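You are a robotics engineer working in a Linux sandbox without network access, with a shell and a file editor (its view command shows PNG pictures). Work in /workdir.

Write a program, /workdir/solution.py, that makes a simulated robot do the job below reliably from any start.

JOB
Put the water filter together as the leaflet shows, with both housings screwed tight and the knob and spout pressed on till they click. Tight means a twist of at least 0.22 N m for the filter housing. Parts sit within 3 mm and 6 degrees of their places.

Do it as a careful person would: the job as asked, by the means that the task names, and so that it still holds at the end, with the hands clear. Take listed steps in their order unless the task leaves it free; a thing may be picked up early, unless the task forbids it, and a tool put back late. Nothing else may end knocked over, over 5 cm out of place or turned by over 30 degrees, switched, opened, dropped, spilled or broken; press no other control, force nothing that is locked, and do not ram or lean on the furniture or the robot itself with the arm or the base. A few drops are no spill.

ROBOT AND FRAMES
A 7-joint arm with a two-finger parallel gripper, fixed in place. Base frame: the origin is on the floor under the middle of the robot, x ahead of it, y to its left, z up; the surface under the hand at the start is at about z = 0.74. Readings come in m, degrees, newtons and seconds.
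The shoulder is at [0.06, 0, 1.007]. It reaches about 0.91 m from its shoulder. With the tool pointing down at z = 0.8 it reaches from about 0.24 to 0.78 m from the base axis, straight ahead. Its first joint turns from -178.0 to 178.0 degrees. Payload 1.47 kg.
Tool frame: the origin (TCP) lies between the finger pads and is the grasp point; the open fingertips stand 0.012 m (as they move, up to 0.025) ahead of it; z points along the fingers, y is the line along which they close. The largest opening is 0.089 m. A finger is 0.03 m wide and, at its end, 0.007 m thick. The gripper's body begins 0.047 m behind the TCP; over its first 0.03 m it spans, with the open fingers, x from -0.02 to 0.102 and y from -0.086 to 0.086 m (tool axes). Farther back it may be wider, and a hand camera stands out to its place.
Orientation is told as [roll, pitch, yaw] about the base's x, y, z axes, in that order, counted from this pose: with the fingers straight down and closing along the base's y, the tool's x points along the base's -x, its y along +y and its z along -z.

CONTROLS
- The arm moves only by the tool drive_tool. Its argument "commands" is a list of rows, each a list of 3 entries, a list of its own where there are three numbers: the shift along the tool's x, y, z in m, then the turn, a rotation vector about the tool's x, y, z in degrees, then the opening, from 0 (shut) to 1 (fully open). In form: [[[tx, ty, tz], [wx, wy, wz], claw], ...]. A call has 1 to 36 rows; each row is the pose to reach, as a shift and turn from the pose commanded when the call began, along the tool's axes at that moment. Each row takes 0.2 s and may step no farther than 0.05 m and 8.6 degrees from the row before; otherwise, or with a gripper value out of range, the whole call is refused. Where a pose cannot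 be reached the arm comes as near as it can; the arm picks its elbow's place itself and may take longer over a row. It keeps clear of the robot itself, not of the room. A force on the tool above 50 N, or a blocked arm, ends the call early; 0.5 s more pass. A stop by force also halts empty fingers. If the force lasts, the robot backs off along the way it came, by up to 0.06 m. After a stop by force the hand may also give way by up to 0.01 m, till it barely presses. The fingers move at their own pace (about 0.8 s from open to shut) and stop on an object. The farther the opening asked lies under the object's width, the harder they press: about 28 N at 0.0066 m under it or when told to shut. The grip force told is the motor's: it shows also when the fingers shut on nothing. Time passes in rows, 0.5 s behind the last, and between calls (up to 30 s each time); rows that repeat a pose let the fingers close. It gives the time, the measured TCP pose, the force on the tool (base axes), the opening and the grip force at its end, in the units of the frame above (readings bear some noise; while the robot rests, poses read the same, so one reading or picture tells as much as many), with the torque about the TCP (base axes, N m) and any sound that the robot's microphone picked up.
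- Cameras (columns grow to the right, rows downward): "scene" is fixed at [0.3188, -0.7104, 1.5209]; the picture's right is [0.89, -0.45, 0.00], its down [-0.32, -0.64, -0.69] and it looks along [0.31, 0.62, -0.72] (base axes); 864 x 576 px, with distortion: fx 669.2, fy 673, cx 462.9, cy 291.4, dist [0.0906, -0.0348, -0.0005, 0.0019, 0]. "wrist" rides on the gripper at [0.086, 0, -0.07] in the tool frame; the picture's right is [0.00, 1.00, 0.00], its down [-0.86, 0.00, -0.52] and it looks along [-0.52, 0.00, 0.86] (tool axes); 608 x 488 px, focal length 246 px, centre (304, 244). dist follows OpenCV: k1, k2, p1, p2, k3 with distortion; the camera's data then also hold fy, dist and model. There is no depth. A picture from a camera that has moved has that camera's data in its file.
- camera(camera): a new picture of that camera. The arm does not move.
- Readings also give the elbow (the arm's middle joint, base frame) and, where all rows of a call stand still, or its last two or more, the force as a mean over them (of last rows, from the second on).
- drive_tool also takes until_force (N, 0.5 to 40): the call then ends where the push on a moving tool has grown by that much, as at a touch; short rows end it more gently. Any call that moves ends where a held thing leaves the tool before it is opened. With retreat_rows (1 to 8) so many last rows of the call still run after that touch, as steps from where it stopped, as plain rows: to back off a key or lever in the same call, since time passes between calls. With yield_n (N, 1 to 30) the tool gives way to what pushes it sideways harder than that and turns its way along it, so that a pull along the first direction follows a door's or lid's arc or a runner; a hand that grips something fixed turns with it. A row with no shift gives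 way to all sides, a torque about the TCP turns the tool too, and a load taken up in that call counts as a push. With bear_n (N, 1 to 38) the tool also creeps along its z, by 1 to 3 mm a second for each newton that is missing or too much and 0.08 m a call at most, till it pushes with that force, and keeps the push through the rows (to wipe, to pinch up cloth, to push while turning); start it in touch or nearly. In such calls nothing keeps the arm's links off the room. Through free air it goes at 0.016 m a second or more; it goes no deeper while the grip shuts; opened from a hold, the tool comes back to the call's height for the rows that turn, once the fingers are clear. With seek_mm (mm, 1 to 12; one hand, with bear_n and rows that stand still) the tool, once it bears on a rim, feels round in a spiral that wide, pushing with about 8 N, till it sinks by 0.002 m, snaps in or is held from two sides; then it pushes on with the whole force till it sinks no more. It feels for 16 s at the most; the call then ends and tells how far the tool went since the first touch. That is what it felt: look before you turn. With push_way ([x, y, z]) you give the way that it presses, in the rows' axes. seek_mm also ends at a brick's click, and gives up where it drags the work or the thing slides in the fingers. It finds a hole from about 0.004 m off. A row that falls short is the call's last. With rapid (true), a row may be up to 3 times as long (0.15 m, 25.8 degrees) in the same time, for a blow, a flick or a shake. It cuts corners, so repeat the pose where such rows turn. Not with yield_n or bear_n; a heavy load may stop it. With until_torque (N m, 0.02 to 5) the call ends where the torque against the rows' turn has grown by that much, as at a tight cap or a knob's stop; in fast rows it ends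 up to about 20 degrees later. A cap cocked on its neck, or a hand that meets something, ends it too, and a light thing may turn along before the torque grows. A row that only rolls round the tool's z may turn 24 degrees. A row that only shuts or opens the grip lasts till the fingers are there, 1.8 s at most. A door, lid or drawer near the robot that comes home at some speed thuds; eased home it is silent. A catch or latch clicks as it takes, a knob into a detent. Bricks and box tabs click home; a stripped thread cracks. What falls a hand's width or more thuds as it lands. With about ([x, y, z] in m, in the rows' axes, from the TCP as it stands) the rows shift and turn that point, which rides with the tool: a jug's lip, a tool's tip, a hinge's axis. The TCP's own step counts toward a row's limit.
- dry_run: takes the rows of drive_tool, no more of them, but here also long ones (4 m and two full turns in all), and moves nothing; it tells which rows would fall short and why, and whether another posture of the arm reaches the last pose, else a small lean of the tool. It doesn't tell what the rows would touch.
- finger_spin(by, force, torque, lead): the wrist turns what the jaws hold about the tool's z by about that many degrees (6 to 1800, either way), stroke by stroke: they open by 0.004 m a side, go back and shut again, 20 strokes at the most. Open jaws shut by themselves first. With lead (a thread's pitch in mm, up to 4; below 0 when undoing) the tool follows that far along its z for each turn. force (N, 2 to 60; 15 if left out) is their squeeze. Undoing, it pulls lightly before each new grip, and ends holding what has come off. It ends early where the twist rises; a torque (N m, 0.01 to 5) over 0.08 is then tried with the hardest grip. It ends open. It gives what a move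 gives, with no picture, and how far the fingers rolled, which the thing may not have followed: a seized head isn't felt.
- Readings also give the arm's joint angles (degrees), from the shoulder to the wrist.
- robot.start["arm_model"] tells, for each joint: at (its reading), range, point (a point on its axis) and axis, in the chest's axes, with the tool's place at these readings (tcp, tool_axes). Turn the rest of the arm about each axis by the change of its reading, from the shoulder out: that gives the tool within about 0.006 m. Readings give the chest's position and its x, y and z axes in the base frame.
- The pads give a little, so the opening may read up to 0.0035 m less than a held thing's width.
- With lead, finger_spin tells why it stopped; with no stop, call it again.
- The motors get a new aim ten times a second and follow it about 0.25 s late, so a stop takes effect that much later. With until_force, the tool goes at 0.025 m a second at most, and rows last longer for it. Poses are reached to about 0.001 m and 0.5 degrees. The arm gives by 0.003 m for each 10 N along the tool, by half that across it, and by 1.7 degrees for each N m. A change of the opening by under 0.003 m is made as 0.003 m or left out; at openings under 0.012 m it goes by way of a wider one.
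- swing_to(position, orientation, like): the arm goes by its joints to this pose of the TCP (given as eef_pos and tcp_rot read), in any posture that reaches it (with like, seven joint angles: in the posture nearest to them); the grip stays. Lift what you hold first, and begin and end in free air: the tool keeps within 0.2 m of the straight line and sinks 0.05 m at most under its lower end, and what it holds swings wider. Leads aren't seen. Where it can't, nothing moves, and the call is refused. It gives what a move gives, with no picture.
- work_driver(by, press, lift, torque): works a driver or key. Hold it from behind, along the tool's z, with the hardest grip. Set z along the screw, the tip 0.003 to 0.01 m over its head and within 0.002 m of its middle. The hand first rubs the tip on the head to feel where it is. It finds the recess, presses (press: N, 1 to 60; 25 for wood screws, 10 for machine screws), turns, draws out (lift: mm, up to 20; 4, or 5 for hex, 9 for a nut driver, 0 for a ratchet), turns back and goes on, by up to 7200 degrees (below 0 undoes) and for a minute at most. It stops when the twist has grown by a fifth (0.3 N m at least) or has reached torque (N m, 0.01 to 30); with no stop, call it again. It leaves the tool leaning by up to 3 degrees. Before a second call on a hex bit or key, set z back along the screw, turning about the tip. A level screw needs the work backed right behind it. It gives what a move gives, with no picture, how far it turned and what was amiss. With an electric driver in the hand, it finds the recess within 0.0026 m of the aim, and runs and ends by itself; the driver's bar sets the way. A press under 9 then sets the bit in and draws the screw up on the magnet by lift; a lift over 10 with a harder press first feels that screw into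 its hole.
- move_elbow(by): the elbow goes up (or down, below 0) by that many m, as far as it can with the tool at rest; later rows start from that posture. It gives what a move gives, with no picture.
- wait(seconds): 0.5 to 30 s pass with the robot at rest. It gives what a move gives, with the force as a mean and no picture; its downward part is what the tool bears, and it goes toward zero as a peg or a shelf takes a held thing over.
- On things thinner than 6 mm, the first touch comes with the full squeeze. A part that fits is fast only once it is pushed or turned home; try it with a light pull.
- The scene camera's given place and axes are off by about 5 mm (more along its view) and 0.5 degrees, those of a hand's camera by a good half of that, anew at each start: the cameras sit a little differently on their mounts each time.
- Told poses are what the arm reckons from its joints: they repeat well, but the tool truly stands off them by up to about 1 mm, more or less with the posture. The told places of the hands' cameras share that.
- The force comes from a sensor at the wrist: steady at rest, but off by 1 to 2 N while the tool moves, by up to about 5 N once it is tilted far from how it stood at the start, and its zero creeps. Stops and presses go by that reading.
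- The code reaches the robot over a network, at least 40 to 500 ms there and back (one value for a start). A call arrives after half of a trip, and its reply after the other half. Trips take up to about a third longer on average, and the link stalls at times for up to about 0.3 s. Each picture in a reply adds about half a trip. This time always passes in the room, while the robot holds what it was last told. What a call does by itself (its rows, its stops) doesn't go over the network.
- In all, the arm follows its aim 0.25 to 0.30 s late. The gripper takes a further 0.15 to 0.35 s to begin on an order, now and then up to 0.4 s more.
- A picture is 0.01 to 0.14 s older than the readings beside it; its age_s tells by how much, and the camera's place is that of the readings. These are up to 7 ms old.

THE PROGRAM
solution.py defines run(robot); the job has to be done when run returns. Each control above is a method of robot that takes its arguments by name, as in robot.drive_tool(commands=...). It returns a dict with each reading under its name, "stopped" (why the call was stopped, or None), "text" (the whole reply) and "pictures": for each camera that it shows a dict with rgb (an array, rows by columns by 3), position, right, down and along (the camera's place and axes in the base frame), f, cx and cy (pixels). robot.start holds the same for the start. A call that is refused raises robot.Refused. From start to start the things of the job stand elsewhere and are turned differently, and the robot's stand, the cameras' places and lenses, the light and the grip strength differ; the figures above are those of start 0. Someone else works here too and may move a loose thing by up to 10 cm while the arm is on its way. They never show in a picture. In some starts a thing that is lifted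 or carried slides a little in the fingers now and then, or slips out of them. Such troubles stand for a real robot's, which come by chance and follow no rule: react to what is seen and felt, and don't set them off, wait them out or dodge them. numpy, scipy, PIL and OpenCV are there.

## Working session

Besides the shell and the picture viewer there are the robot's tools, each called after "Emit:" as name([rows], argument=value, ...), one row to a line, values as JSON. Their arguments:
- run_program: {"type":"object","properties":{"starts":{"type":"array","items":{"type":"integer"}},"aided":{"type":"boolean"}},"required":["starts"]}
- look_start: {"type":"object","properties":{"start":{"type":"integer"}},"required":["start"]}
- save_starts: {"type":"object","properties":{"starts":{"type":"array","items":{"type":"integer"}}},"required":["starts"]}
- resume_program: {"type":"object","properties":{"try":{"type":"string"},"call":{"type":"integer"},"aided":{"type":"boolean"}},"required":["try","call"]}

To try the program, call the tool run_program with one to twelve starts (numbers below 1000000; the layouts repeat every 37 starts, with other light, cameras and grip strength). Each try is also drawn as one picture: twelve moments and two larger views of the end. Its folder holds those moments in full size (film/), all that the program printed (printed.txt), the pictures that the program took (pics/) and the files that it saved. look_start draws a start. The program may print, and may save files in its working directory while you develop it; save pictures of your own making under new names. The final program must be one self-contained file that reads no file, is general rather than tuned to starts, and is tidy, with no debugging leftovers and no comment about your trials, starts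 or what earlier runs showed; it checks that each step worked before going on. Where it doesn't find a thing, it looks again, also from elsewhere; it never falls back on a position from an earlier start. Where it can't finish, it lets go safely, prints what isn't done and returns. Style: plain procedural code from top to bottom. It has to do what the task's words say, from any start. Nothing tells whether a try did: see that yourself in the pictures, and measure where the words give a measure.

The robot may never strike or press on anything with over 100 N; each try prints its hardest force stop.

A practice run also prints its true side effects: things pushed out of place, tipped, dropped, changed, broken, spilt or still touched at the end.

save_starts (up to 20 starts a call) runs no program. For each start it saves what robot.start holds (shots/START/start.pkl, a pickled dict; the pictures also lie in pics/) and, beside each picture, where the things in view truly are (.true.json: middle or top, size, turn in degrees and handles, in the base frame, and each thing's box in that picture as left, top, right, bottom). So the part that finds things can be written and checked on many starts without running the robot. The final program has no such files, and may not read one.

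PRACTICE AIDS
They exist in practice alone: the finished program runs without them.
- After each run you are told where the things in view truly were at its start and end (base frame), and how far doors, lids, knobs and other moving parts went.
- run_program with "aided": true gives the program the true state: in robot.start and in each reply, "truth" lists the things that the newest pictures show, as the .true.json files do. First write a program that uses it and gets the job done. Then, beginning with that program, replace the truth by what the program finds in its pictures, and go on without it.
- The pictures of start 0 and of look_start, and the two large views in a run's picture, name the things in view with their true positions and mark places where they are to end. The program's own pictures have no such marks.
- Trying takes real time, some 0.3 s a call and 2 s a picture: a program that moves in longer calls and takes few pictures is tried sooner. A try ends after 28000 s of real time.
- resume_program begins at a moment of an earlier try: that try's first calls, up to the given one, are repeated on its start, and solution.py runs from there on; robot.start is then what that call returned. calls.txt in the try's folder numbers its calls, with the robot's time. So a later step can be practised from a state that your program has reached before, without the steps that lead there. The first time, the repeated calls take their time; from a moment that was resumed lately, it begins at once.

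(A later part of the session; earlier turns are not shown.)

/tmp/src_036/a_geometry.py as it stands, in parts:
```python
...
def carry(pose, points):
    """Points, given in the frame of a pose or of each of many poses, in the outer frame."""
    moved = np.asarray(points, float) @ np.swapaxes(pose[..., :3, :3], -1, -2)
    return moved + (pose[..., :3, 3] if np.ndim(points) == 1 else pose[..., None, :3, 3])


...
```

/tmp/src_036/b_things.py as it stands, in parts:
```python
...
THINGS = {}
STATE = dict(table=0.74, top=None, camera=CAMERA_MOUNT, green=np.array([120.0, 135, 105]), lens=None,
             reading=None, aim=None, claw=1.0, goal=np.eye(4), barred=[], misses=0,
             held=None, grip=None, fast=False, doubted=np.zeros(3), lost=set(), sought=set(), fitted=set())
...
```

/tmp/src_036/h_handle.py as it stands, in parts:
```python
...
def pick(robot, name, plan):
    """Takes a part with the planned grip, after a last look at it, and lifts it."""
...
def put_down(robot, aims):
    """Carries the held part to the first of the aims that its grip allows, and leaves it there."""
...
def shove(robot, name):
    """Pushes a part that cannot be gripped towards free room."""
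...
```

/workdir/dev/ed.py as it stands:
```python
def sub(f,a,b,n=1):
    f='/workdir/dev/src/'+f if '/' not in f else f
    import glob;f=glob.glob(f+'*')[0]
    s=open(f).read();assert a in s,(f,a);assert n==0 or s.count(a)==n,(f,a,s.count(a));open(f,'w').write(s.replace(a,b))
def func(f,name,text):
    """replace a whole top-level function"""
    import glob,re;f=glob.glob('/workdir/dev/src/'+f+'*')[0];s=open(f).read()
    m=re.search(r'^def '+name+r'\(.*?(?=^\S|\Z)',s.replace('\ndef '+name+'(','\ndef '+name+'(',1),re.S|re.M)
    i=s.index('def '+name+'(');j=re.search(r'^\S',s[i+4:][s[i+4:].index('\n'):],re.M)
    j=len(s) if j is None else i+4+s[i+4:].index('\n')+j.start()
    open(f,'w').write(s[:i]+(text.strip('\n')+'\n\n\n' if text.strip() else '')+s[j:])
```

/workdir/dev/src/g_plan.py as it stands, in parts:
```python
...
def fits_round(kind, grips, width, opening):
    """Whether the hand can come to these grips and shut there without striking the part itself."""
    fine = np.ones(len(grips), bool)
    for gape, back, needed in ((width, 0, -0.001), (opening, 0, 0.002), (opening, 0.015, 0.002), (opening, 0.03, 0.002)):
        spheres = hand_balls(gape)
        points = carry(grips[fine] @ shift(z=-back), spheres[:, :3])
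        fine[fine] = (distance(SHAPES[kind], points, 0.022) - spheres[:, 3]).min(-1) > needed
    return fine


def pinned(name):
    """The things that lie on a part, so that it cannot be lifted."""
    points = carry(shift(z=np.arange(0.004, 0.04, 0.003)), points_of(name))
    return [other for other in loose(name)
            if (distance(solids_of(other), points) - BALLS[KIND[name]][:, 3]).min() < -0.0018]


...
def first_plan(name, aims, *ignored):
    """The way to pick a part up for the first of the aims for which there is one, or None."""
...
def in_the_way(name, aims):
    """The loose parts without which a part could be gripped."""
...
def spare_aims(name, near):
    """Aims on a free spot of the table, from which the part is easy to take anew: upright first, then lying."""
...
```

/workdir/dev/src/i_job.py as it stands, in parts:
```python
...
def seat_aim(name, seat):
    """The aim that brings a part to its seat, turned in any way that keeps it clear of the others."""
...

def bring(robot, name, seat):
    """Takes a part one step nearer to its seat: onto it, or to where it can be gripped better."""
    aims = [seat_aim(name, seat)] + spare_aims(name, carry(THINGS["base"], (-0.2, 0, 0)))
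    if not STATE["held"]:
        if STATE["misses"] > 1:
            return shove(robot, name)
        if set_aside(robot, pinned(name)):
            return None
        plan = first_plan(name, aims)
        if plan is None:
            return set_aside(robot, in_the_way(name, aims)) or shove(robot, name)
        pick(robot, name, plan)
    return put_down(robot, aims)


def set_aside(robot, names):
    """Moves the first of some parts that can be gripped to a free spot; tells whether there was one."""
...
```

```bash
cd /workdir; cat dev/z_debug.py; cat dev/build.sh; cat dev/sum.py; cat dev/tr.sh; bash dev/build.sh; tail -5 solution.py; df -h /workdir | tail -1
```

```text
# ======================================================= DEBUG (not part of the final program)
import pickle,time,types,traceback,functools
np.set_printoptions(precision=4,suppress=True,linewidth=220)
LOG=[];DBG=dict(calls=0,truth=None,cache={})
def snapshot(): return dict(things={k:v.copy() for k,v in THINGS.items()},state={k:(set(v) if isinstance(v,set) else v) for k,v in STATE.items() if k!='reading'})
TR=[];_print=print
def say(*a): TR.append(f"[{DBG['calls']}] "+' '.join(map(str,a))+'\n');'OFFLINE' in globals() and _print(*a)
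def print(*a,**k): _print(*a,**k);'OFFLINE' in globals() or say('!!',*a)
def spy(robot):
    ns=types.SimpleNamespace(start=robot.start,Refused=robot.Refused)
    def wrapf(n):
        def f(**kw):
            try: r=getattr(robot,n)(**kw)
            except robot.Refused as e: say('    REFUSED',n,str(e)[:60],np.round(STATE['reading']['joint angles']),np.round(kw.get('like',0)));raise
            DBG['calls']+=1
            if n=='camera':
                DBG['truth']=r.get('truth')
                LOG.append(dict(pic={k:v for k,v in r['pictures'][kw['camera']].items() if k!='rgb'},truth=r.get('truth'),r={k:v for k,v in STATE['reading'].items() if k not in('pictures','text')},call=DBG['calls'],ctx=DBG.get('ctx'),**snapshot()))
            else:
                ex={k:v for k,v in r.items() if k in('heard','fingers rolled','the tool went since the first touch') or k.startswith('out of')}
                if (r['stopped'] or ex): say(f"    {n} {(r['stopped'] or '')[:70].replace('the force on the tool changed by as much as','dF')} {str(ex)[:150] if ex else ''} z={r['eef_pos'][2]} F={r['force']} w={r['width']}")
            return r
        return f
    for n in('swing_to','drive_tool','wait','camera','finger_spin','dry_run'): setattr(ns,n,wrapf(n))
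    return ns
CENTRE=dict(spout=(0.0213,0,0.0785),housing=(0,0,0.067),knob=(0,0,0.011))
def true_error(name,pose):
    k=KIND[name].split()[0];T=DBG['truth'] or []
    m=carry(pose,CENTRE.get(k,MIDDLE[KIND[name]]))
    c=[(np.array(t['centre'])-m,t) for t in T if k in t['name']]
    if not c: return ''
    d,t=min(c,key=lambda x:norm(x[0]));return f"err {np.round(-d*1e3,1)} true tilt {t['tilt']} yaw {t['yaw']}"
def describe(name,pose): return f"{name} at {carry(pose,MIDDLE[KIND[name]])} tilt {angle_between(pose[:3,2],UP):.1f} {true_error(name,pose)}"
def off_seat(name, seat):
    offset = (carry(THINGS[name], MIDDLE[KIND[name]] * UP) - carry(seat, MIDDLE[KIND[name]] * UP)) / MM
    return norm(offset[:2]), offset[2], angle_between(THINGS[name][:3, 2], seat[:3, 2])
def dump(): pickle.dump(LOG,open('log.pkl','wb'))
def trace(fn,after=None,before=None,ctx=False):
    g=globals()[fn]
    def f(*a,**k):
        t0=time.process_time();old=DBG.get('ctx')
        if ctx: DBG['ctx']=(fn,)+tuple(x for x in a if isinstance(x,str))
        b=before(*a,**k) if before else None
        try: r=g(*a,**k)
        finally: DBG['ctx']=old
        if after: after(r,b,time.process_time()-t0,*a,**k)
        return r
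    globals()[fn]=f
def tinfo(T): return f"tilt {angle_between(T[:3,2],-UP):.0f} yz {T[2,1]:.2f} xz {T[2,0]:.2f} spare {spare_reach(T):.3f}"
def instrument():
    def a_fit(r,b,t,*a,**k): DBG['met']=r[1];DBG.setdefault('fits',[]).append(r)
    trace('fit',a_fit)
    trace('survey',lambda r,b,t,*a:say(f'survey {t:.0f}s missing',missing(),'base',THINGS['base'][:3,3],round(heading(THINGS['base'][:3,0]),1)),ctx=True)
    trace('inspect',lambda r,b,t,robot,n,*a:say(f'inspect {t:.0f}s',describe(n,THINGS[n])),ctx=True)
    trace('find_missing',None,lambda robot,n:n in missing() and say('find_missing',n,missing()),ctx=True)
    def a_track(r,b,t,*a):
        for n,p in b.items():
            if n in STATE['lost']: say('  track: lost',n)
            elif norm(middle_of(n)-p)>0.008: say('  track: moved',np.round(norm(middle_of(n)-p)*1e3),describe(n,THINGS[n]))
    trace('keep_track',a_track,lambda *a:{n:middle_of(n) for n in THINGS if n not in STATE['lost']})
    trace('plan_pick',lambda r,b,t,n,aim,*a:say(f"plan {n} seat={aim['leeway']<9} {t:.0f}s",r and f"cost {r['cost']:.2f} w {r['width']:.3f}/{r['opening']:.3f} lean {angle_between(r['grip'][:3,2],-UP):.0f} tcp {r['grip'][:3,3]*1e3} "+tinfo(r['tool'])))
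    trace('pick',lambda r,b,t,robot,n,p:say(f"picked met {DBG['met']:.2f} w {opening_now()} dz {(STATE['held'][1]@p['grip'])[2,3]*1e3:.1f}"),ctx=True)
    def a_hold(r,b,t,robot):
        n,h=STATE['held'];m=DBG['fits'][0][1];P=max(DBG['fits'][1:],key=lambda f:f[1])[0];sc=[1e3,1e3,1e3,57.3,57.3,57.3]
        say(f"hold met {m:.2f}/{max(f[1] for f in DBG['fits']):.2f} w {opening_now()} d",np.round(difference(inv(tool_now())@P,b,np.zeros(3))*sc,1),'TAKEN '+str(np.round(difference(h,b,np.zeros(3))*sc,1)) if h is not b and KIND[n]!='ring' else '',true_error(n,tool_now()@h))
    trace('check_hold',a_hold,lambda robot:(DBG.pop('fits',0),STATE['held'][1])[1],ctx=True)
    trace('plan_place',lambda r,b,t,aims:say(f"place seat={r[0]['leeway']<9} {t:.0f}s",tinfo(r[1]@inv(STATE['held'][1]))))
    trace('lower',lambda r,b,t,robot,aim,tool:say('lowered',r,np.round((tool_now()[:3,3]-tool[:3,3])*1e3+[0,0,aim['sink']*1e3],1),'F',STATE['reading']['force']))
    trace('push',lambda r,b,t,robot,force,*a:DBG.setdefault('push',[]).append((round(norm(force)),np.round(r.get('mean force',r['force'])).tolist())))
    trace('press',lambda r,b,t,*a:say('press',STATE['fast'],DBG.pop('push',[])[-4:]))
    trace('is_at',lambda r,b,t,n,seat,lim:off_seat(n,seat)[0]<30 and lim is HOME and say('  is_at',r,np.round(off_seat(n,seat),1),round(wrap(heading(THINGS[n][:3,0])-heading(seat[:3,0])),1) if n=='spout' else ''))
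    def b_swing(robot,q,*a):
        if STATE['held'] and not a: say('  corrective swing',np.round(np.degrees(joints_now()-q)))
    trace('swing',None,b_swing)
    trace('shove',lambda r,b,t,*a:say('shoved'),lambda robot,n:say('shove',n))
    trace('hemmed_in',lambda r,b,t,*a:r and say('hemmed',r,f'{t:.0f}s'))
    trace('do_step',lambda r,b,t,robot,k,*a:say('=====',k,r,f"t={STATE['reading']['time_s']:.0f}"))
if 'OFFLINE' not in globals():
    instrument();_run=run
    def run(robot):
        try: _run(spy(robot))
        except Exception: traceback.print_exc(file=__import__('sys').stdout)
        finally:
            dump();print('cpu',round(time.process_time()),'pics',len(LOG));open('trace.txt','w').write(''.join(TR))
cd /workdir; cat dev/src/[a-y]_*.py dev/z_debug.py $1 > solution.py; python3 -c "import solution" && echo built
"""python3 dev/sum.py 036 : events of each try"""
import sys,glob,re
for d in sorted(glob.glob(f'/workdir/runs/{sys.argv[1]}_*')):
    try: T=open(d+'/trace.txt').read().splitlines()
    except Exception: print(d,'no trace');continue
    ev=[]
    for l in T:
        c=l.split(']')[0][1:]
        if '!!' in l and 'cpu' not in l: ev.append(c+':'+l.split('!! ')[1].replace('trying again: ','').replace('the ','')[:48])
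        elif re.search(r'\] (shove |hemmed)',l): ev.append(c+':'+l.split('] ',1)[1])
    print(d.split('/')[-1],' | '.join(ev))
# usage: tr.sh run from to
awk -F'[][]' -v a=${2:-0} -v b=${3:-99999} '$2>=a && $2<=b' /workdir/runs/$1/trace.txt | cut -c1-${4:-165} | sed 's/  */ /g; s/drive_tool stopped in row/row/; s/: dF was ask[e]* / /' | uniq -f1
built
    def run(robot):
        try: _run(spy(robot))
        except Exception: traceback.print_exc(file=__import__('sys').stdout)
        finally:
            dump();print('cpu',round(time.process_time()),'pics',len(LOG));open('trace.txt','w').write(''.join(TR))
/dev/vda        252G  6.3G   75G   8% /
```

```bash
cd /workdir; cat dev/src/c_vision.py dev/src/d_fit.py
```

```text
# ---------------------------------------------------------------- pictures

def ramp(value, low, high):
    return np.clip((value - low) / (high - low), 0, 1)


def colour_maps(rgb):
    """How well each pixel fits each colour, judged against the green of the table."""
    soft = cv2.GaussianBlur(rgb, (0, 0), 0.7)
    pixels = soft[:len(soft) * 4 // 5:3, ::3].reshape(-1, 3) + 1
    greenness = np.log(pixels[:, 1] ** 2 / (pixels[:, 0] * pixels[:, 2]))
    table = pixels[(greenness > 0.22) & (greenness < 0.6) & (pixels[:, 1] > 35) & (pixels[:, 1] > pixels[:, 2])]
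    if len(table) > 0.1 * len(pixels):
        STATE["green"] = np.median(table, 0)
    logs = np.log(0.9 * soft / STATE["green"].astype(np.float32) + 0.1)
    red, blue, light = logs[..., 0] - logs[..., 1], logs[..., 2] - logs[..., 1], logs.mean(2)
    maps = {"blue": ramp(blue - red, 0.12, 0.24) * ramp(blue + 0.5 * red, 0.02, 0.1),
            "teal": ramp(-red - 0.7 * blue, 0.12, 0.28),
            "red": ramp(red, 0.42, 0.55),
            "black": ramp(-light, 0.45, 0.7) * ramp(-np.hypot(red, blue), -0.45, -0.3)}
    maps["deep blue"] = maps["blue"] * ramp(blue, 0.3, 0.48)
    maps["wood"] = ramp(red - blue, 0.25, 0.38) * (1 - 0.5 * maps["red"])
    plain = ramp(-np.abs(red - blue), -0.22, -0.12)
    grey = ramp(red + blue, 0.1, 0.2) * plain
    maps["white"] = grey * ramp(light, -0.5, -0.25)
    maps["hole"] = ramp(-light, -0.1, 0.2)
    sparkle = ramp(np.abs(light - cv2.medianBlur(light, 5)), 0.06, 0.2)
    maps["metal"] = np.maximum.reduce([grey, maps["black"], plain * sparkle])
    maps["dull"] = 1 - maps["metal"]
    maps["green"] = ramp(-np.hypot(red, blue), -0.13, -0.07) * (1 - maps["black"])
    maps["paper"] = np.maximum(maps["white"], 0.5 - 0.5 * maps["green"])
    return {colour: fits.astype(np.float16) for colour, fits in maps.items()}


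def make_view(picture, tool, opening, scale=1.0):
    rgb = cv2.resize(picture["rgb"], None, fx=scale, fy=scale, interpolation=cv2.INTER_AREA).astype(np.float32)
    centre = (np.array([picture["cx"], picture["cy"]]) + 0.5) * scale - 0.5
    maps = colour_maps(rgb)
    STATE["lens"] = dict(size=rgb.shape[:2], focal=picture["f"] * scale, centre=centre)
    return dict(STATE["lens"], maps=maps, tool=tool, opening=opening, hand=place(hand_shape(opening), tool),
                image=cv2.GaussianBlur(rgb, (0, 0), 0.5) / STATE["green"].astype(np.float32))


def project(view, points):
    """The pixels of points; those behind the camera fall far outside the picture."""
    local = carry(inv(view["tool"] @ STATE["camera"]), points)
    return local[..., :2] / np.maximum(local[..., 2:], 0.002) * view["focal"] + view["centre"]


def sample(image, pixels):
    """The nearest pixel's value, and zero outside the picture."""
    column, row = np.moveaxis(np.rint(np.clip(pixels, -1, 9999)).astype(np.int32), -1, 0)
    inside = (column >= 0) & (row >= 0) & (column < image.shape[1]) & (row < image.shape[0])
    values = np.float32(image[row * inside, column * inside])
    values[~inside] = 0
    return values


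def outline(view, solids, grow):
    """A mask of the pixels that the solids cover, grown by some pixels."""
    mask = np.zeros(view["size"], np.uint8)
    camera = view["tool"] @ STATE["camera"]
    for solid in solids:
        if solid["bore"] is None:
            rim = np.array([[1, 1, 0], [1, -1, 0], [-1, -1, 0], [-1, 1, 0]])
        else:
            rim = rotation(Z, np.arange(16) * np.pi / 8) @ [1, 0, 0]
        ends = [carry(solid["pose"], (rim + side * UP) * solid["half"]) for side in (1, -1)]
        points = np.vstack([ends[0] + (ends[1] - ends[0]) * share for share in np.linspace(0, 1, 5)]
                           + [end + (np.roll(end, 1, 0) - end) * share for end in ends for share in (0.25, 0.5, 0.75)])
        points = points[(points - camera[:3, 3]) @ camera[:3, 2] > 0.008]
        if len(points) > 2:
            cv2.fillConvexPoly(mask, cv2.convexHull(np.rint(project(view, points)).astype(np.int32)), 1)
    return cv2.dilate(mask, np.ones((2 * grow + 1,) * 2, np.uint8)).astype(bool)


def hidden(solids, eye, points):
    """Whether a solid stands between the eye and each point."""
    rays = eye - points
    steps = np.r_[np.arange(0.002, 0.03, 0.003), np.arange(0.03, 0.2, 0.006)]
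    lengths = np.minimum(steps, norm(rays, axis=-1)[..., None] - 0.035)
    probes = points[..., None, :] + lengths[..., None] * unit(rays)[..., None, :]
    return distance(solids, probes, 0.001).min(-1) < -0.0003


def share_shown(name, tools, opening):
    """How much of a thing the camera sees from each tool pose."""
    points = points_of(name)
    points = points[np.linspace(0, len(points) - 1, min(len(points), 14)).astype(int)]
    view = dict(STATE["lens"], tool=np.eye(4))
    free = sample(~outline(view, hand_shape(opening), 8), project(view, carry(inv(tools), points)))
    eyes = (tools @ STATE["camera"])[:, None, :3, 3]
    return (free * ~hidden(obstacles(name), eyes, points[None].repeat(len(tools), 0))).mean(1)


def find_table(views):
    """The outline of the green top, counter-clockwise."""
    grid = np.stack(np.meshgrid(np.arange(-0.4, 1.3, 0.01), np.arange(-1.3, 1.3, 0.01), [STATE["table"]]), -1)[:, :, 0]
    green = np.max([sample(view["maps"]["green"] * ~outline(view, view["hand"], 25), project(view, grid))
                    for view in views], 0)
    green = cv2.morphologyEx((green > 0.6).astype(np.uint8), cv2.MORPH_OPEN, np.ones((5, 5), np.uint8))
    _, labels, stats, _ = cv2.connectedComponentsWithStats(green)
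    points = grid[labels == 1 + np.argmax(stats[1:, cv2.CC_STAT_AREA])][:, :2]
    return cv2.convexHull(points.astype(np.float32))[:, 0].astype(float)


# ---------------------------------------------------------------- finding a thing by its colours

def marks_of(kind):
    """Points of a thing that have to show a colour, as (colour, points, weight); the main colour comes first."""
    spacing = dict(base=0.03, leaflet=0.07, rack=0.025, housing=0.022, spout=0.014, ring=0.005).get(kind, 0.016)
    solids = SHAPES[kind][:1] if kind in ("base", "leaflet", "rack") else SHAPES[kind]
    groups = {}
    for solid in solids:
        groups.setdefault(solid["colour"], []).append(balls([solid], 0.002, spacing)[:, :3])
    marks = [(colour, np.vstack(parts), 0.15 if (kind, colour) == ("spout", "black") else 1.0)
             for colour, parts in groups.items()]
    if kind == "base":
        marks.append(("hole", np.array([SPOUT_HOLE + (BASE_TOP,)]) * MM, 0.15))
    if kind == "leaflet":
        beside = [carry(SHAPES[kind][0]["pose"], (x, y, 0)) for x in (-0.14, -0.1, -0.06) for y in (-0.222, 0.222)]
        marks.append(("green", np.array([(-0.012, y, 0) for y in np.linspace(-0.2, 0.2, 8)] + beside), 0.6))
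    if kind == "spout":
        marks.append(("dull", np.array([(x, 0, z) for x in (-0.012, 0.013) for z in (0.07, 0.09, 0.11, 0.13)]), 0.6))
    return sorted(marks, key=lambda mark: -len(mark[1]))


MARKS = {kind: marks_of(kind) for kind in SHAPES}
SIZE = {kind: norm(BALLS[kind][:, :3] - MIDDLE[kind], axis=1).max() + 0.01 for kind in SHAPES}
LEVEL = ("base", "leaflet", "rack", "block")


def evidence(name, view, grow=0):
    """Per colour, a vote from -1 to 1 at each pixel, and how much each pixel can tell."""
    kind = KIND[name]
    colours = [colour for colour, _, _ in MARKS[kind]]
    alike = {"paper", colours[0]} | ({"white", "black"} if kind == "spout" else set())
    others = [other for other in THINGS if other != name and other not in STATE["lost"]]
    blind = [solid for other in others if MARKS[KIND[other]][0][0] in alike for solid in solids_of(other)]
    seen = ~outline(view, view["hand"], 8) & ~outline(view, blind, 2)
    rows, columns = np.mgrid[:view["size"][0]:4, :view["size"][1]:4]
    camera = view["tool"] @ STATE["camera"]
    rays = np.dstack([(np.dstack([columns, rows]) - view["centre"]) / view["focal"], rows * 0 + 1]) @ camera[:3, :3].T
    ground = camera[:3, 3] + rays * (STATE["table"] - camera[2, 3]) / np.minimum(rays[..., 2:], -1e-6)
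    if kind in ("leaflet", "base", "rack", "block", "spout", "white cartridge", "black cartridge"):
        seen &= cv2.resize((on_table(ground) > 0.01).astype(np.uint8), view["size"][::-1]) > 0
    against = np.where(outline(view, obstacles(name), 1), 0.3, 1).astype(np.float32) * seen
    votes = {}
    for colour in colours:
        fits = cv2.dilate(np.float32(view["maps"][colour]) * seen, np.ones((2 * grow + 1,) * 2, np.uint8)) * seen
        votes[colour] = np.float16(np.dstack([fits - (1 - fits) * against, fits + (1 - fits) * against]))
    return votes


def agreement(name, views, votes, poses):
    """How well the pictures agree with each pose of a thing, from -1 to 1, and how much of it they show."""
    marks = MARKS[KIND[name]]
    sums = sum(sample(vote[colour], project(view, carry(poses, points))).mean(-2) * weight
               for colour, points, weight in marks for view, vote in zip(views, votes))
    sums /= sum(weight for _, _, weight in marks)
    return sums[..., 0] / (sums[..., 1] + 0.3), sums[..., 1]


def support(name, points):
    """The height of the level top under each point."""
    height = np.full(points.shape[:-1], STATE["table"])
    for other, half, top in (("rack", (0.02, 0.085), 0.012), ("base", (0.05, 0.14), BASE_TOP * MM)):
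        if other in THINGS and KIND[name] not in LEVEL:
            height[(np.abs(carry(inv(THINGS[other]), points)[..., :2]) < half).all(-1)] += top
    return height


def guesses(name, views, votes, rest, around, radius):
    """Poses of a resting thing, spread over the places where its main colour shows."""
    kind = KIND[name]
    steps = np.arange(-radius, radius, max(0.004, SIZE[kind] / 18))
    grid = np.stack(np.meshgrid(around[0] + steps, around[1] + steps, [0.0]), -1).reshape(-1, 3)
    grid = grid[on_table(grid) > 0]
    anchor = dict(spout=(0, 0, 0.033), ring=(0.025, 0, 0.002), leaflet=(0.015, 0, 0.026)).get(kind, MIDDLE[kind])
    anchor = carry(rest, anchor)
    spots = grid + (support(name, grid) + anchor[2])[:, None] * UP
    fits = sum(sample(vote[MARKS[kind][0][0]], project(view, spots))[:, 0] for view, vote in zip(views, votes))
    yaws = turn(Z, np.arange(0, 360, 6.0 if SIZE[kind] > 0.07 else 15.0))
    spot, yaw = np.divmod(RANDOM.permutation(np.sum(fits > 0.2) * len(yaws))[:30000], len(yaws))
    poses = frame(place=grid[fits > 0.2][spot]) @ yaws[yaw] @ shift(*-anchor[:2]) @ rest
    poses[:, 2, 3] += support(name, carry(poses, MIDDLE[kind]))
    return poses


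def climb(name, views, votes, pose):
    """The pose nearby that agrees best with the pictures; a part may also lean or lie higher."""
    kind = KIND[name]
    size, pivot = SIZE[kind], carry(pose, MIDDLE[kind])
    lean = 0.0 if kind in LEVEL else 0.6
    spread = np.array([1, 1, lean, lean / size, lean / size, 1 / size]) * max(0.005, size / 15)
    best = np.zeros(6)
    for _ in range(8):
        steps = spread * RANDOM.normal(size=(120, 6))
        steps[::2, 2:5] *= 0.2
        steps += best
        score = agreement(name, views, votes, nudge(steps, pivot) @ pose)[0]
        score -= 0.1 * np.tanh((np.abs(steps[:, 2]) + norm(steps[:, 3:5], axis=1) * size) / 0.012)
        best = steps[np.argsort(-score)[:8]].mean(0)
        spread *= 0.75
    return nudge(best, pivot) @ pose, score.max()


def search(name, views, around=(0.45, 0.0), radius=1.1):
    """The poses of a thing that agree best with the pictures, as (pose, agreement), the best first."""
    kind = KIND[name]
    rough, votes = [evidence(name, view, 1) for view in views], [evidence(name, view) for view in views]
    found = []
    for rest in rest_poses(kind):
        poses = guesses(name, views, rough, rest, around, radius)
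        if len(poses):
            scores = [agreement(name, views, rough, some)[0] for some in batches(poses, 2000)]
            poses = poses[np.argsort(-np.concatenate(scores))]
        ends = np.array([MIDDLE[kind], MIDDLE[kind] + (0, 0.1 * (kind == "base"), 0.05)])
        for _ in range(3):
            if len(poses):
                found.append(climb(name, views, votes, poses[0]))
                poses = poses[norm(carry(poses, ends) - carry(poses[0], ends), axis=-1).max(1) > 0.03]
    return sorted(found, key=lambda item: -item[1])


# ---------------------------------------------------------------- measuring a thing by its edges

def edges_of(solids, eye):
    """Points on the edges of the solids as seen from the eye, and the edges' directions there."""
    points, tangents = [], []
    for solid in solids:
        half, lines, circles = solid["half"], [], []
        if solid["colour"] is None:
            continue
        if solid["bore"] is None:
            corners = np.array([[1, 1, 1], [1, -1, 1], [-1, -1, 1], [-1, 1, 1]]) * half
            lines = list(zip(corners, np.roll(corners, 1, 0)))
        else:
            x, y, _ = carry(inv(solid["pose"]), eye)
            if np.hypot(x, y) > 1.05 * half[0] and half[2] > 0.003:
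                for side in (1, -1):
                    rim = rotation(Z, np.arctan2(y, x) + side * np.arccos(half[0] / np.hypot(x, y))) @ [half[0], 0, 0]
                    lines.append((rim - half[2] * UP, rim + half[2] * UP))
            if half[0] > 0.005 and solid["colour"] != "blue":
                circles = [(radius, z) for radius in (half[0], solid["bore"]) if radius for z in (half[2], -half[2])]
        for start, end in lines:
            count = int(np.clip(norm(end - start) / 0.004, 2, 30))
            points.append(carry(solid["pose"], start + (end - start) * (np.arange(count)[:, None] + 0.5) / count))
            tangents.append(np.tile(solid["pose"][:3, :3] @ unit(end - start), (count, 1)))
        for radius, z in circles:
            spokes = rotation(Z, np.linspace(0, 2 * np.pi, int(np.clip(radius / 0.0006, 12, 40)), endpoint=False))
            points.append(carry(solid["pose"], spokes @ [radius, 0, z]))
            tangents.append(spokes[:, :, 1] @ solid["pose"][:3, :3].T)
    return np.vstack(points), np.vstack(tangents)


def nearest_edge(image, pixels, normals, window):
    """How far along its normal the likeliest edge lies from each pixel, and how strong it is."""
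    steps = np.arange(-window - 2, window + 2.1, 0.5)
    aside = np.array([-1, 0, 1])[:, None, None, None] * (normals[:, None, ::-1] * [-1, 1])
    spots = pixels[:, None] + steps[:, None] * normals[:, None] + aside
    profile = np.stack([map_coordinates(image[..., channel], [spots[..., 1], spots[..., 0]], order=1, mode="nearest")
                        for channel in range(image.shape[2])], -1).mean(0)
    slope, steps = norm(profile[:, 2:] - profile[:, :-2], axis=-1), steps[1:-1]
    peaks = (slope >= np.roll(slope, 1, 1)) & (slope >= np.roll(slope, -1, 1)) & (np.abs(steps) <= window)
    best = np.argmax(peaks * np.tanh(slope / 0.2) * np.exp(-0.5 * (steps / window) ** 2), 1)[:, None]
    strength = np.take_along_axis(slope * peaks, best, 1)
    weight = np.maximum(slope - 0.6 * strength, 0) * (np.abs(steps - steps[best]) <= 1.5) + 1e-9
    return (weight * steps).sum(1) / weight.sum(1), strength[:, 0]


def edge_equations(name, view, pose, window):
    """Linear equations, one for each visible edge point, for a step of the thing and a step of the camera."""
    kind = KIND[name]
    camera = view["tool"] @ STATE["camera"]
    solids = place(SHAPES[kind], pose)
    points, tangents = edges_of(solids, camera[:3, 3])
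    pixels = project(view, points)
    keep = ((pixels > 6) & (pixels < np.array(view["size"][::-1]) - 6)).all(1)
    keep &= (carry(inv(camera), points)[:, 2] > 0.02) & (points[:, 2] > STATE["table"] - 0.02)
    keep[keep] = ~hidden(solids + view["hand"] + obstacles(name), camera[:3, 3], points[keep])
    points, tangents, pixels = points[keep], tangents[keep], pixels[keep]
    normals = unit(project(view, points + 1e-4 * tangents) - pixels)[:, ::-1] * [1, -1]
    image = view["image"]
    if window > 2.5 or kind == "spout":
        image = np.dstack([0.3 * image, view["maps"][MARKS[kind][0][0]]])
    offset, strength = nearest_edge(image, pixels, normals, window)
    local = carry(inv(camera), points)
    slope = np.c_[normals, -(normals * local[:, :2]).sum(1) / local[:, 2]] * view["focal"] / local[:, 2:]
    outer = slope @ camera[:3, :3].T
    rows = np.c_[outer, np.cross(points - carry(pose, MIDDLE[kind]), outer), -slope, -np.cross(local, slope)]
    return rows, offset, ramp(strength, 0.03, 0.09)


def fit(name, views, start, slack, axes=np.eye(3), calibrate=False, windows=(8, 5, 3, 2, 2, 2)):
    """Lays the thing's edges on those in the pictures; gives its pose and the share of edges that were met.

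    slack is how far it may be off from start along and about the axes, in mm and degrees.
    """
    middle, pose = MIDDLE[KIND[name]], start
    slack = np.r_[np.multiply(slack[:3], MM), np.radians(slack[3:]), [0.004] * 3, [0.007] * 3]
    firmness = np.diag(1 / slack) @ np.kron(np.diag([1, 1, 0, 0]), axes.T) + np.diag(np.r_[[0] * 6, 1 / slack[6:]])
    free = 12 if calibrate else 6
    firmness = (firmness.T @ firmness)[:free, :free]
    for window in windows:
        rows, offset, trust = (np.concatenate(part) for part in
                               zip(*[edge_equations(name, view, pose, window) for view in views]))
        rows, step = rows[:, :free], np.zeros(free)
        so_far = np.r_[difference(pose, start, carry(start, middle)),
                       difference(inv(CAMERA_MOUNT) @ STATE["camera"], np.eye(4), np.zeros(3))][:free]
        for scale in (window, window / 2, window / 4, window / 4):
            weight = trust / (1 + ((offset - rows @ step) / scale) ** 2) / (window / 2) ** 2
            step = np.linalg.solve(rows.T * weight @ rows + firmness, rows.T * weight @ offset - firmness @ so_far)
        pose = nudge(step[:6], carry(pose, middle)) @ pose
        if calibrate:
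            STATE["camera"] = STATE["camera"] @ nudge(step[6:], np.zeros(3))
    return pose, np.sum(trust * (np.abs(offset - rows @ step) < 1.0)) / (len(trust) + 10)


def tidy(kind, pose):
    """The same pose with a round part's meaningless spin taken out, and either-way parts top up."""
    if kind in LEVEL or kind == "spout":
        return pose
    if kind in ("ring", "white cartridge", "black cartridge") and pose[2, 2] < -0.3:
        pose = pose @ end_over_end(kind)
    return along(pose[:3, 2], pose[:3, 3])


def laid_flat(name, pose):
    """The resting pose that a measured pose comes close to, or None if the thing leans on something."""
    kind = KIND[name]
    middle, rests = carry(pose, MIDDLE[kind]), rest_poses(kind)
    for rest in rests + [rests[0] @ end_over_end(kind)] * (kind == "knob"):
        yaw = heading(pose[:3, 2]) - heading(rest[:3, 2]) if abs(rest[2, 2]) < 0.5 else heading(pose[:3, 0])
        flat = shift(middle[0], middle[1], support(name, middle[None])[0]) @ turn(Z, yaw) @ rest
        tilt = max(angle_between(flat[:3, axis], pose[:3, axis]) for axis in ((0, 2) if kind == "spout" else (2,)))
        if abs(carry(flat, MIDDLE[kind])[2] - middle[2]) < 0.002 and np.radians(tilt) * SIZE[kind] < 0.003:
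            return flat
    return None


def measure(name, views, guess):
    """The pose of a thing that stands or lies somewhere near guess, and the share of edges that were met."""
    kind = KIND[name]
    if kind in LEVEL:
        return fit(name, views, guess, (10, 10, 0.1, 0.01, 0.01, 10))
    socket = seat_pose(SPOUT_HOLE, -14.5)
    if kind == "spout" and norm(guess[:3, 3] - socket[:3, 3]) < 0.01 and guess[2, 2] > 0.98:
        upright = frame(rotation(Z, np.radians(heading(guess[:3, 0]))), socket[:3, 3])
        return fit(name, views, upright, (0.4, 0.4, 0.15, 1, 1, 10))
    pose, met = fit(name, views, guess, (6, 6, 4, 6, 6, 10))
    flat = laid_flat(name, pose)
    if flat is not None:
        pose, met = fit(name, views, flat, (3, 3, 0.05, 0.02, 0.02, 3), windows=(2, 2, 2))
    return tidy(kind, pose), met
```

```bash
cd /workdir; python3 - <<'EOF'
exec(open('dev/ed.py').read())
func('i_','bring','''
def bring(robot, name, seat):
    """Takes a part one step nearer to its seat: onto it, to where it can be gripped better, or into the clear."""
    aims = [seat_aim(name, seat)] + spare_aims(name, carry(THINGS["base"], (-0.2, 0, 0)))
    if STATE["held"]:
        put_down(robot, aims)
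    elif STATE["misses"] > 1:
        shove(robot, name)
    elif not set_aside(robot, pinned(name)):
        plan = first_plan(name, aims)
        if plan:
            pick(robot, name, plan)
            put_down(robot, aims)
        elif not set_aside(robot, in_the_way(name, aims)):
            shove(robot, name)
''')
sub('g_','''    for gape, back, needed in ((width, 0, -0.001), (opening, 0, 0.002), (opening, 0.015, 0.002), (opening, 0.03, 0.002)):
''','''    for gape, back, needed in [(width, 0, -0.001)] + [(opening, back, 0.002) for back in (0, 0.015, 0.03)]:
''')
EOF
bash dev/build.sh; cat dev/src/[a-y]_*.py | awk 'length>120' ; rm -rf /tmp/src_037; cp -r dev/src /tmp/src_037
```

```text
built
```

Emit:
run_program(starts=[66,73,55,37,38,39,41,43,44,45], aided=true)

```text
start 66: the program ran to its end; ended at 939 s after 475 calls; force stops 0; side effects: none; picture: runs/037_start66/film.png
truly, at the start (base frame, m): sealing ring middle [0.541, -0.198, 0.754], turned -87.0 degrees; white filter cartridge middle [0.693, 0.144, 0.787], turned 131.0 degrees; sealing ring middle [0.54, -0.285, 0.754], turned -90.0 degrees; black filter cartridge middle [0.494, 0.126, 0.787], turned 56.0 degrees; filter housing middle [0.494, 0.276, 0.768], turned 133.0 degrees; filter housing middle [0.643, 0.341, 0.768], turned -63.0 degrees; spout middle [0.657, 0.008, 0.75], turned 153.0 degrees; tap knob middle [0.514, -0.066, 0.751], turned -160.0 degrees
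truly, at the end (base frame, m): sealing ring middle [0.59, 0.143, 0.77], turned -88.0 degrees; white filter cartridge middle [0.59, 0.142, 0.83], turned 136.0 degrees; sealing ring middle [0.59, 0.054, 0.77], turned -89.0 degrees; black filter cartridge middle [0.59, 0.054, 0.83], turned 61.0 degrees; filter housing middle [0.59, 0.142, 0.839], turned 139.0 degrees; filter housing middle [0.59, 0.054, 0.839], turned -88.0 degrees; spout middle [0.587, -0.016, 0.831], turned -90.0 degrees; tap knob middle [0.572, -0.06, 0.779], turned -160.0 degrees
the filter is put together
cpu 98 pics 83

start 73: the program ran to its end; ended at 1012 s after 502 calls; force stops 0; side effects: none; picture: runs/037_start73/film.png
truly, at the start (base frame, m): sealing ring middle [0.589, -0.195, 0.754], turned -86.0 degrees; white filter cartridge middle [0.571, 0.097, 0.787], turned 80.0 degrees; sealing ring middle [0.589, -0.289, 0.754], turned -91.0 degrees; black filter cartridge middle [0.568, 0.255, 0.787], turned -13.0 degrees; filter housing middle [0.627, 0.525, 0.768], turned 103.0 degrees; filter housing middle [0.688, 0.295, 0.768], turned 144.0 degrees; spout middle [0.738, 0.043, 0.751], turned 138.0 degrees; tap knob middle [0.541, 0.015, 0.751], turned -40.0 degrees
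truly, at the end (base frame, m): sealing ring middle [0.64, 0.142, 0.77], turned -86.0 degrees; white filter cartridge middle [0.64, 0.143, 0.83], turned 85.0 degrees; sealing ring middle [0.639, 0.054, 0.77], turned -90.0 degrees; black filter cartridge middle [0.64, 0.054, 0.83], turned -13.0 degrees; filter housing middle [0.64, 0.054, 0.839], turned -92.0 degrees; filter housing middle [0.64, 0.142, 0.839], turned 123.0 degrees; spout middle [0.637, -0.016, 0.831], turned -90.0 degrees; tap knob middle [0.622, -0.06, 0.779], turned -45.0 degrees
the filter is put together
cpu 94 pics 79

start 55: the program ran to its end; ended at 1532 s after 750 calls; force stops 0; side effects: none; picture: runs/037_start55/film.png
truly, at the start (base frame, m): sealing ring middle [0.54, 0.105, 0.754], turned -90.0 degrees; white filter cartridge middle [0.672, 0.491, 0.787], turned -56.0 degrees; sealing ring middle [0.54, 0.015, 0.754], turned -90.0 degrees; black filter cartridge middle [0.413, 0.555, 0.787], turned -154.0 degrees; filter housing middle [0.504, 0.376, 0.768], turned -137.0 degrees; filter housing middle [0.762, 0.461, 0.768], turned 118.0 degrees; spout middle [0.52, 0.201, 0.761], turned -177.0 degrees; tap knob middle [0.66, 0.215, 0.751], turned 75.0 degrees
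truly, at the end (base frame, m): sealing ring middle [0.59, 0.442, 0.77], turned -23.0 degrees; white filter cartridge middle [0.59, 0.443, 0.83], turned -51.0 degrees; sealing ring middle [0.59, 0.354, 0.77], turned -84.0 degrees; black filter cartridge middle [0.59, 0.355, 0.83], turned -154.0 degrees; filter housing middle [0.59, 0.442, 0.839], turned -159.0 degrees; filter housing middle [0.59, 0.354, 0.839], turned -118.0 degrees; spout middle [0.587, 0.284, 0.831], turned -90.0 degrees; tap knob middle [0.572, 0.24, 0.779], turned 70.0 degrees
trying again: stopped in row 5: the held thing left the tool; the commanded pose is now the measured one
the spout does not go in, and is taken anew
the filter is put together
cpu 104 pics 102

start 37: the program ran to its end; ended at 1348 s after 716 calls; force stops 0; side effects: none; picture: runs/037_start37/film.png
truly, at the start (base frame, m): sealing ring middle [0.59, -0.345, 0.754], turned -90.0 degrees; white filter cartridge middle [0.515, -0.017, 0.787], turned 167.0 degrees; sealing ring middle [0.59, -0.435, 0.754], turned -90.0 degrees; black filter cartridge middle [0.803, -0.044, 0.787], turned 32.0 degrees; filter housing middle [0.764, 0.11, 0.768], turned 89.0 degrees; filter housing middle [0.531, 0.176, 0.768], turned -22.0 degrees; spout middle [0.767, -0.079, 0.751], turned -67.0 degrees; tap knob middle [0.736, -0.207, 0.751], turned 24.0 degrees
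truly, at the end (base frame, m): sealing ring middle [0.64, -0.008, 0.77], turned -47.0 degrees; white filter cartridge middle [0.64, -0.008, 0.83], turned 166.0 degrees; sealing ring middle [0.64, -0.096, 0.77], turned -107.0 degrees; black filter cartridge middle [0.641, -0.095, 0.83], turned 51.0 degrees; filter housing middle [0.64, -0.008, 0.839], turned 127.0 degrees; filter housing middle [0.64, -0.096, 0.839], turned -54.0 degrees; spout middle [0.637, -0.166, 0.831], turned -90.0 degrees; tap knob middle [0.622, -0.21, 0.779], turned 29.0 degrees
trying again: stopped in row 6: the held thing left the tool; the commanded pose is now the measured one
trying again: stopped in row 4: the held thing left the tool; the commanded pose is now the measured one
trying again: the hand met something on its way to the spout
trying again: stopped in row 8: the held thing left the tool; the commanded pose is now the measured one
trying again: the hand met something on its way to the spout
the filter is put together
cpu 131 pics 117

start 38: the program ran to its end; ended at 1756 s after 883 calls; force stops 0; side effects: none; picture: runs/037_start38/film.png
truly, at the start (base frame, m): sealing ring middle [0.59, -0.345, 0.754], turned -90.0 degrees; white filter cartridge middle [0.549, -0.167, 0.787], turned 101.0 degrees; sealing ring middle [0.59, -0.435, 0.754], turned -90.0 degrees; black filter cartridge middle [0.474, -0.069, 0.787], turned 168.0 degrees; filter housing middle [0.701, 0.079, 0.768], turned 50.0 degrees; filter housing middle [0.736, 0.319, 0.768], turned -104.0 degrees; spout middle [0.775, -0.029, 0.751], turned -20.0 degrees; tap knob middle [0.768, -0.496, 0.751], turned 83.0 degrees
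truly, at the end (base frame, m): sealing ring middle [0.64, -0.008, 0.77], turned -91.0 degrees; white filter cartridge middle [0.641, -0.008, 0.83], turned 106.0 degrees; sealing ring middle [0.64, -0.096, 0.77], turned -99.0 degrees; black filter cartridge middle [0.641, -0.096, 0.83], turned 163.0 degrees; filter housing middle [0.64, -0.008, 0.839], turned 85.0 degrees; filter housing middle [0.64, -0.096, 0.839], turned -123.0 degrees; spout middle [0.637, -0.166, 0.831], turned -90.0 degrees; tap knob middle [0.622, -0.21, 0.779], turned 89.0 degrees
the spout does not go in, and is taken anew
the spout does not go in, and is taken anew
the filter is put together
cpu 110 pics 98

start 39: the program ran to its end; ended at 954 s after 484 calls; force stops 0; side effects: none; picture: runs/037_start39/film.png
truly, at the start (base frame, m): sealing ring middle [0.54, -0.145, 0.754], turned -90.0 degrees; white filter cartridge middle [0.611, 0.457, 0.787], turned 7.0 degrees; sealing ring middle [0.54, -0.235, 0.754], turned -90.0 degrees; black filter cartridge middle [0.444, 0.148, 0.787], turned 8.0 degrees; filter housing middle [0.419, 0.331, 0.768], turned 84.0 degrees; filter housing middle [0.785, 0.454, 0.768], turned 69.0 degrees; spout middle [0.623, -0.139, 0.751], turned 126.0 degrees; tap knob middle [0.698, 0.062, 0.751], turned 27.0 degrees
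truly, at the end (base frame, m): sealing ring middle [0.59, 0.192, 0.77], turned -86.0 degrees; white filter cartridge middle [0.59, 0.192, 0.83], turned 12.0 degrees; sealing ring middle [0.59, 0.104, 0.77], turned -87.0 degrees; black filter cartridge middle [0.591, 0.104, 0.83], turned 3.0 degrees; filter housing middle [0.59, 0.192, 0.839], turned 121.0 degrees; filter housing middle [0.59, 0.104, 0.839], turned -101.0 degrees; spout middle [0.587, 0.034, 0.831], turned -89.0 degrees; tap knob middle [0.572, -0.01, 0.779], turned 32.0 degrees
the filter is put together
cpu 94 pics 79

start 41: the program ran to its end; ended at 1061 s after 557 calls; force stops 0; side effects: none; picture: runs/037_start41/film.png
truly, at the start (base frame, m): sealing ring middle [0.541, -0.103, 0.754], turned -86.0 degrees; white filter cartridge middle [0.521, 0.537, 0.787], turned 0.0 degrees; sealing ring middle [0.539, -0.189, 0.754], turned -92.0 degrees; black filter cartridge middle [0.671, 0.38, 0.787], turned -77.0 degrees; filter housing middle [0.462, 0.329, 0.768], turned 162.0 degrees; filter housing middle [0.766, 0.121, 0.768], turned 172.0 degrees; spout middle [0.524, 0.135, 0.752], turned -129.0 degrees; tap knob middle [0.678, -0.231, 0.751], turned 18.0 degrees
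truly, at the end (base frame, m): sealing ring middle [0.59, 0.242, 0.77], turned -110.0 degrees; white filter cartridge middle [0.59, 0.242, 0.83], turned -5.0 degrees; sealing ring middle [0.59, 0.154, 0.77], turned -82.0 degrees; black filter cartridge middle [0.59, 0.155, 0.83], turned -76.0 degrees; filter housing middle [0.59, 0.242, 0.839], turned 119.0 degrees; filter housing middle [0.59, 0.154, 0.839], turned 172.0 degrees; spout middle [0.587, 0.085, 0.831], turned -91.0 degrees; tap knob middle [0.572, 0.04, 0.779], turned 23.0 degrees
trying again: stopped in row 10: the held thing left the tool; the commanded pose is now the measured one
trying again: the second housing is no longer where it was
the filter is put together
cpu 102 pics 93

start 43: the program ran to its end; ended at 1062 s after 536 calls; force stops 0; side effects: none; picture: runs/037_start43/film.png
truly, at the start (base frame, m): sealing ring middle [0.59, -0.195, 0.754], turned -90.0 degrees; white filter cartridge middle [0.551, 0.448, 0.787], turned -64.0 degrees; sealing ring middle [0.59, -0.285, 0.754], turned -90.0 degrees; black filter cartridge middle [0.567, 0.073, 0.787], turned 164.0 degrees; filter housing middle [0.462, 0.078, 0.768], turned 131.0 degrees; filter housing middle [0.695, 0.303, 0.768], turned -16.0 degrees; spout middle [0.73, -0.2, 0.751], turned 80.0 degrees; tap knob middle [0.554, -0.075, 0.751], turned 34.0 degrees
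truly, at the end (base frame, m): sealing ring middle [0.639, 0.142, 0.77], turned -92.0 degrees; white filter cartridge middle [0.641, 0.142, 0.83], turned -59.0 degrees; sealing ring middle [0.64, 0.054, 0.77], turned -97.0 degrees; black filter cartridge middle [0.64, 0.054, 0.83], turned 169.0 degrees; filter housing middle [0.64, 0.054, 0.839], turned -177.0 degrees; filter housing middle [0.64, 0.142, 0.839], turned -73.0 degrees; spout middle [0.637, -0.016, 0.831], turned -89.0 degrees; tap knob middle [0.622, -0.06, 0.779], turned 30.0 degrees
the filter is put together
cpu 104 pics 84

start 44: the program ran to its end; ended at 1204 s after 664 calls; force stops 0; side effects: none; picture: runs/037_start44/film.png
truly, at the start (base frame, m): sealing ring middle [0.587, -0.148, 0.754], turned -91.0 degrees; white filter cartridge middle [0.54, 0.068, 0.787], turned -16.0 degrees; sealing ring middle [0.59, -0.235, 0.754], turned -90.0 degrees; black filter cartridge middle [0.515, 0.292, 0.787], turned -51.0 degrees; filter housing middle [0.822, 0.25, 0.768], turned 86.0 degrees; filter housing middle [0.563, 0.452, 0.768], turned -27.0 degrees; spout middle [0.569, -0.078, 0.75], turned -132.0 degrees; tap knob middle [0.813, -0.206, 0.751], turned -111.0 degrees
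truly, at the end (base frame, m): sealing ring middle [0.639, 0.192, 0.77], turned 85.0 degrees; white filter cartridge middle [0.64, 0.192, 0.83], turned -12.0 degrees; sealing ring middle [0.64, 0.104, 0.77], turned -77.0 degrees; black filter cartridge middle [0.64, 0.105, 0.83], turned -51.0 degrees; filter housing middle [0.64, 0.192, 0.839], turned 115.0 degrees; filter housing middle [0.64, 0.104, 0.839], turned -104.0 degrees; spout middle [0.637, 0.034, 0.831], turned -90.0 degrees; tap knob middle [0.622, -0.01, 0.779], turned -107.0 degrees
trying again: stopped in row 8: the held thing left the tool; the commanded pose is now the measured one
trying again: the fingers missed the second ring
trying again: stopped in row 9: the held thing left the tool; the commanded pose is now the measured one
the filter is put together
cpu 113 pics 107

start 45: the program ran to its end; ended at 1104 s after 497 calls; force stops 0; side effects: none; picture: runs/037_start45/film.png
truly, at the start (base frame, m): sealing ring middle [0.541, -0.15, 0.754], turned -89.0 degrees; white filter cartridge middle [0.555, 0.324, 0.787], turned 87.0 degrees; sealing ring middle [0.541, -0.229, 0.754], turned -89.0 degrees; black filter cartridge middle [0.521, 0.225, 0.787], turned -164.0 degrees; filter housing middle [0.678, 0.481, 0.768], turned 60.0 degrees; filter housing middle [0.683, 0.226, 0.768], turned -87.0 degrees; spout middle [0.701, 0.054, 0.751], turned 66.0 degrees; tap knob middle [0.612, -0.114, 0.751], turned 172.0 degrees
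truly, at the end (base frame, m): sealing ring middle [0.591, 0.192, 0.77], turned -84.0 degrees; white filter cartridge middle [0.591, 0.192, 0.83], turned 87.0 degrees; sealing ring middle [0.59, 0.104, 0.77], turned -95.0 degrees; black filter cartridge middle [0.59, 0.104, 0.83], turned -159.0 degrees; filter housing middle [0.59, 0.104, 0.839], turned -71.0 degrees; filter housing middle [0.59, 0.192, 0.839], turned 129.0 degrees; spout middle [0.587, 0.035, 0.831], turned -91.0 degrees; tap knob middle [0.572, -0.01, 0.779], turned 168.0 degrees
the filter is put together
cpu 93 pics 83
```

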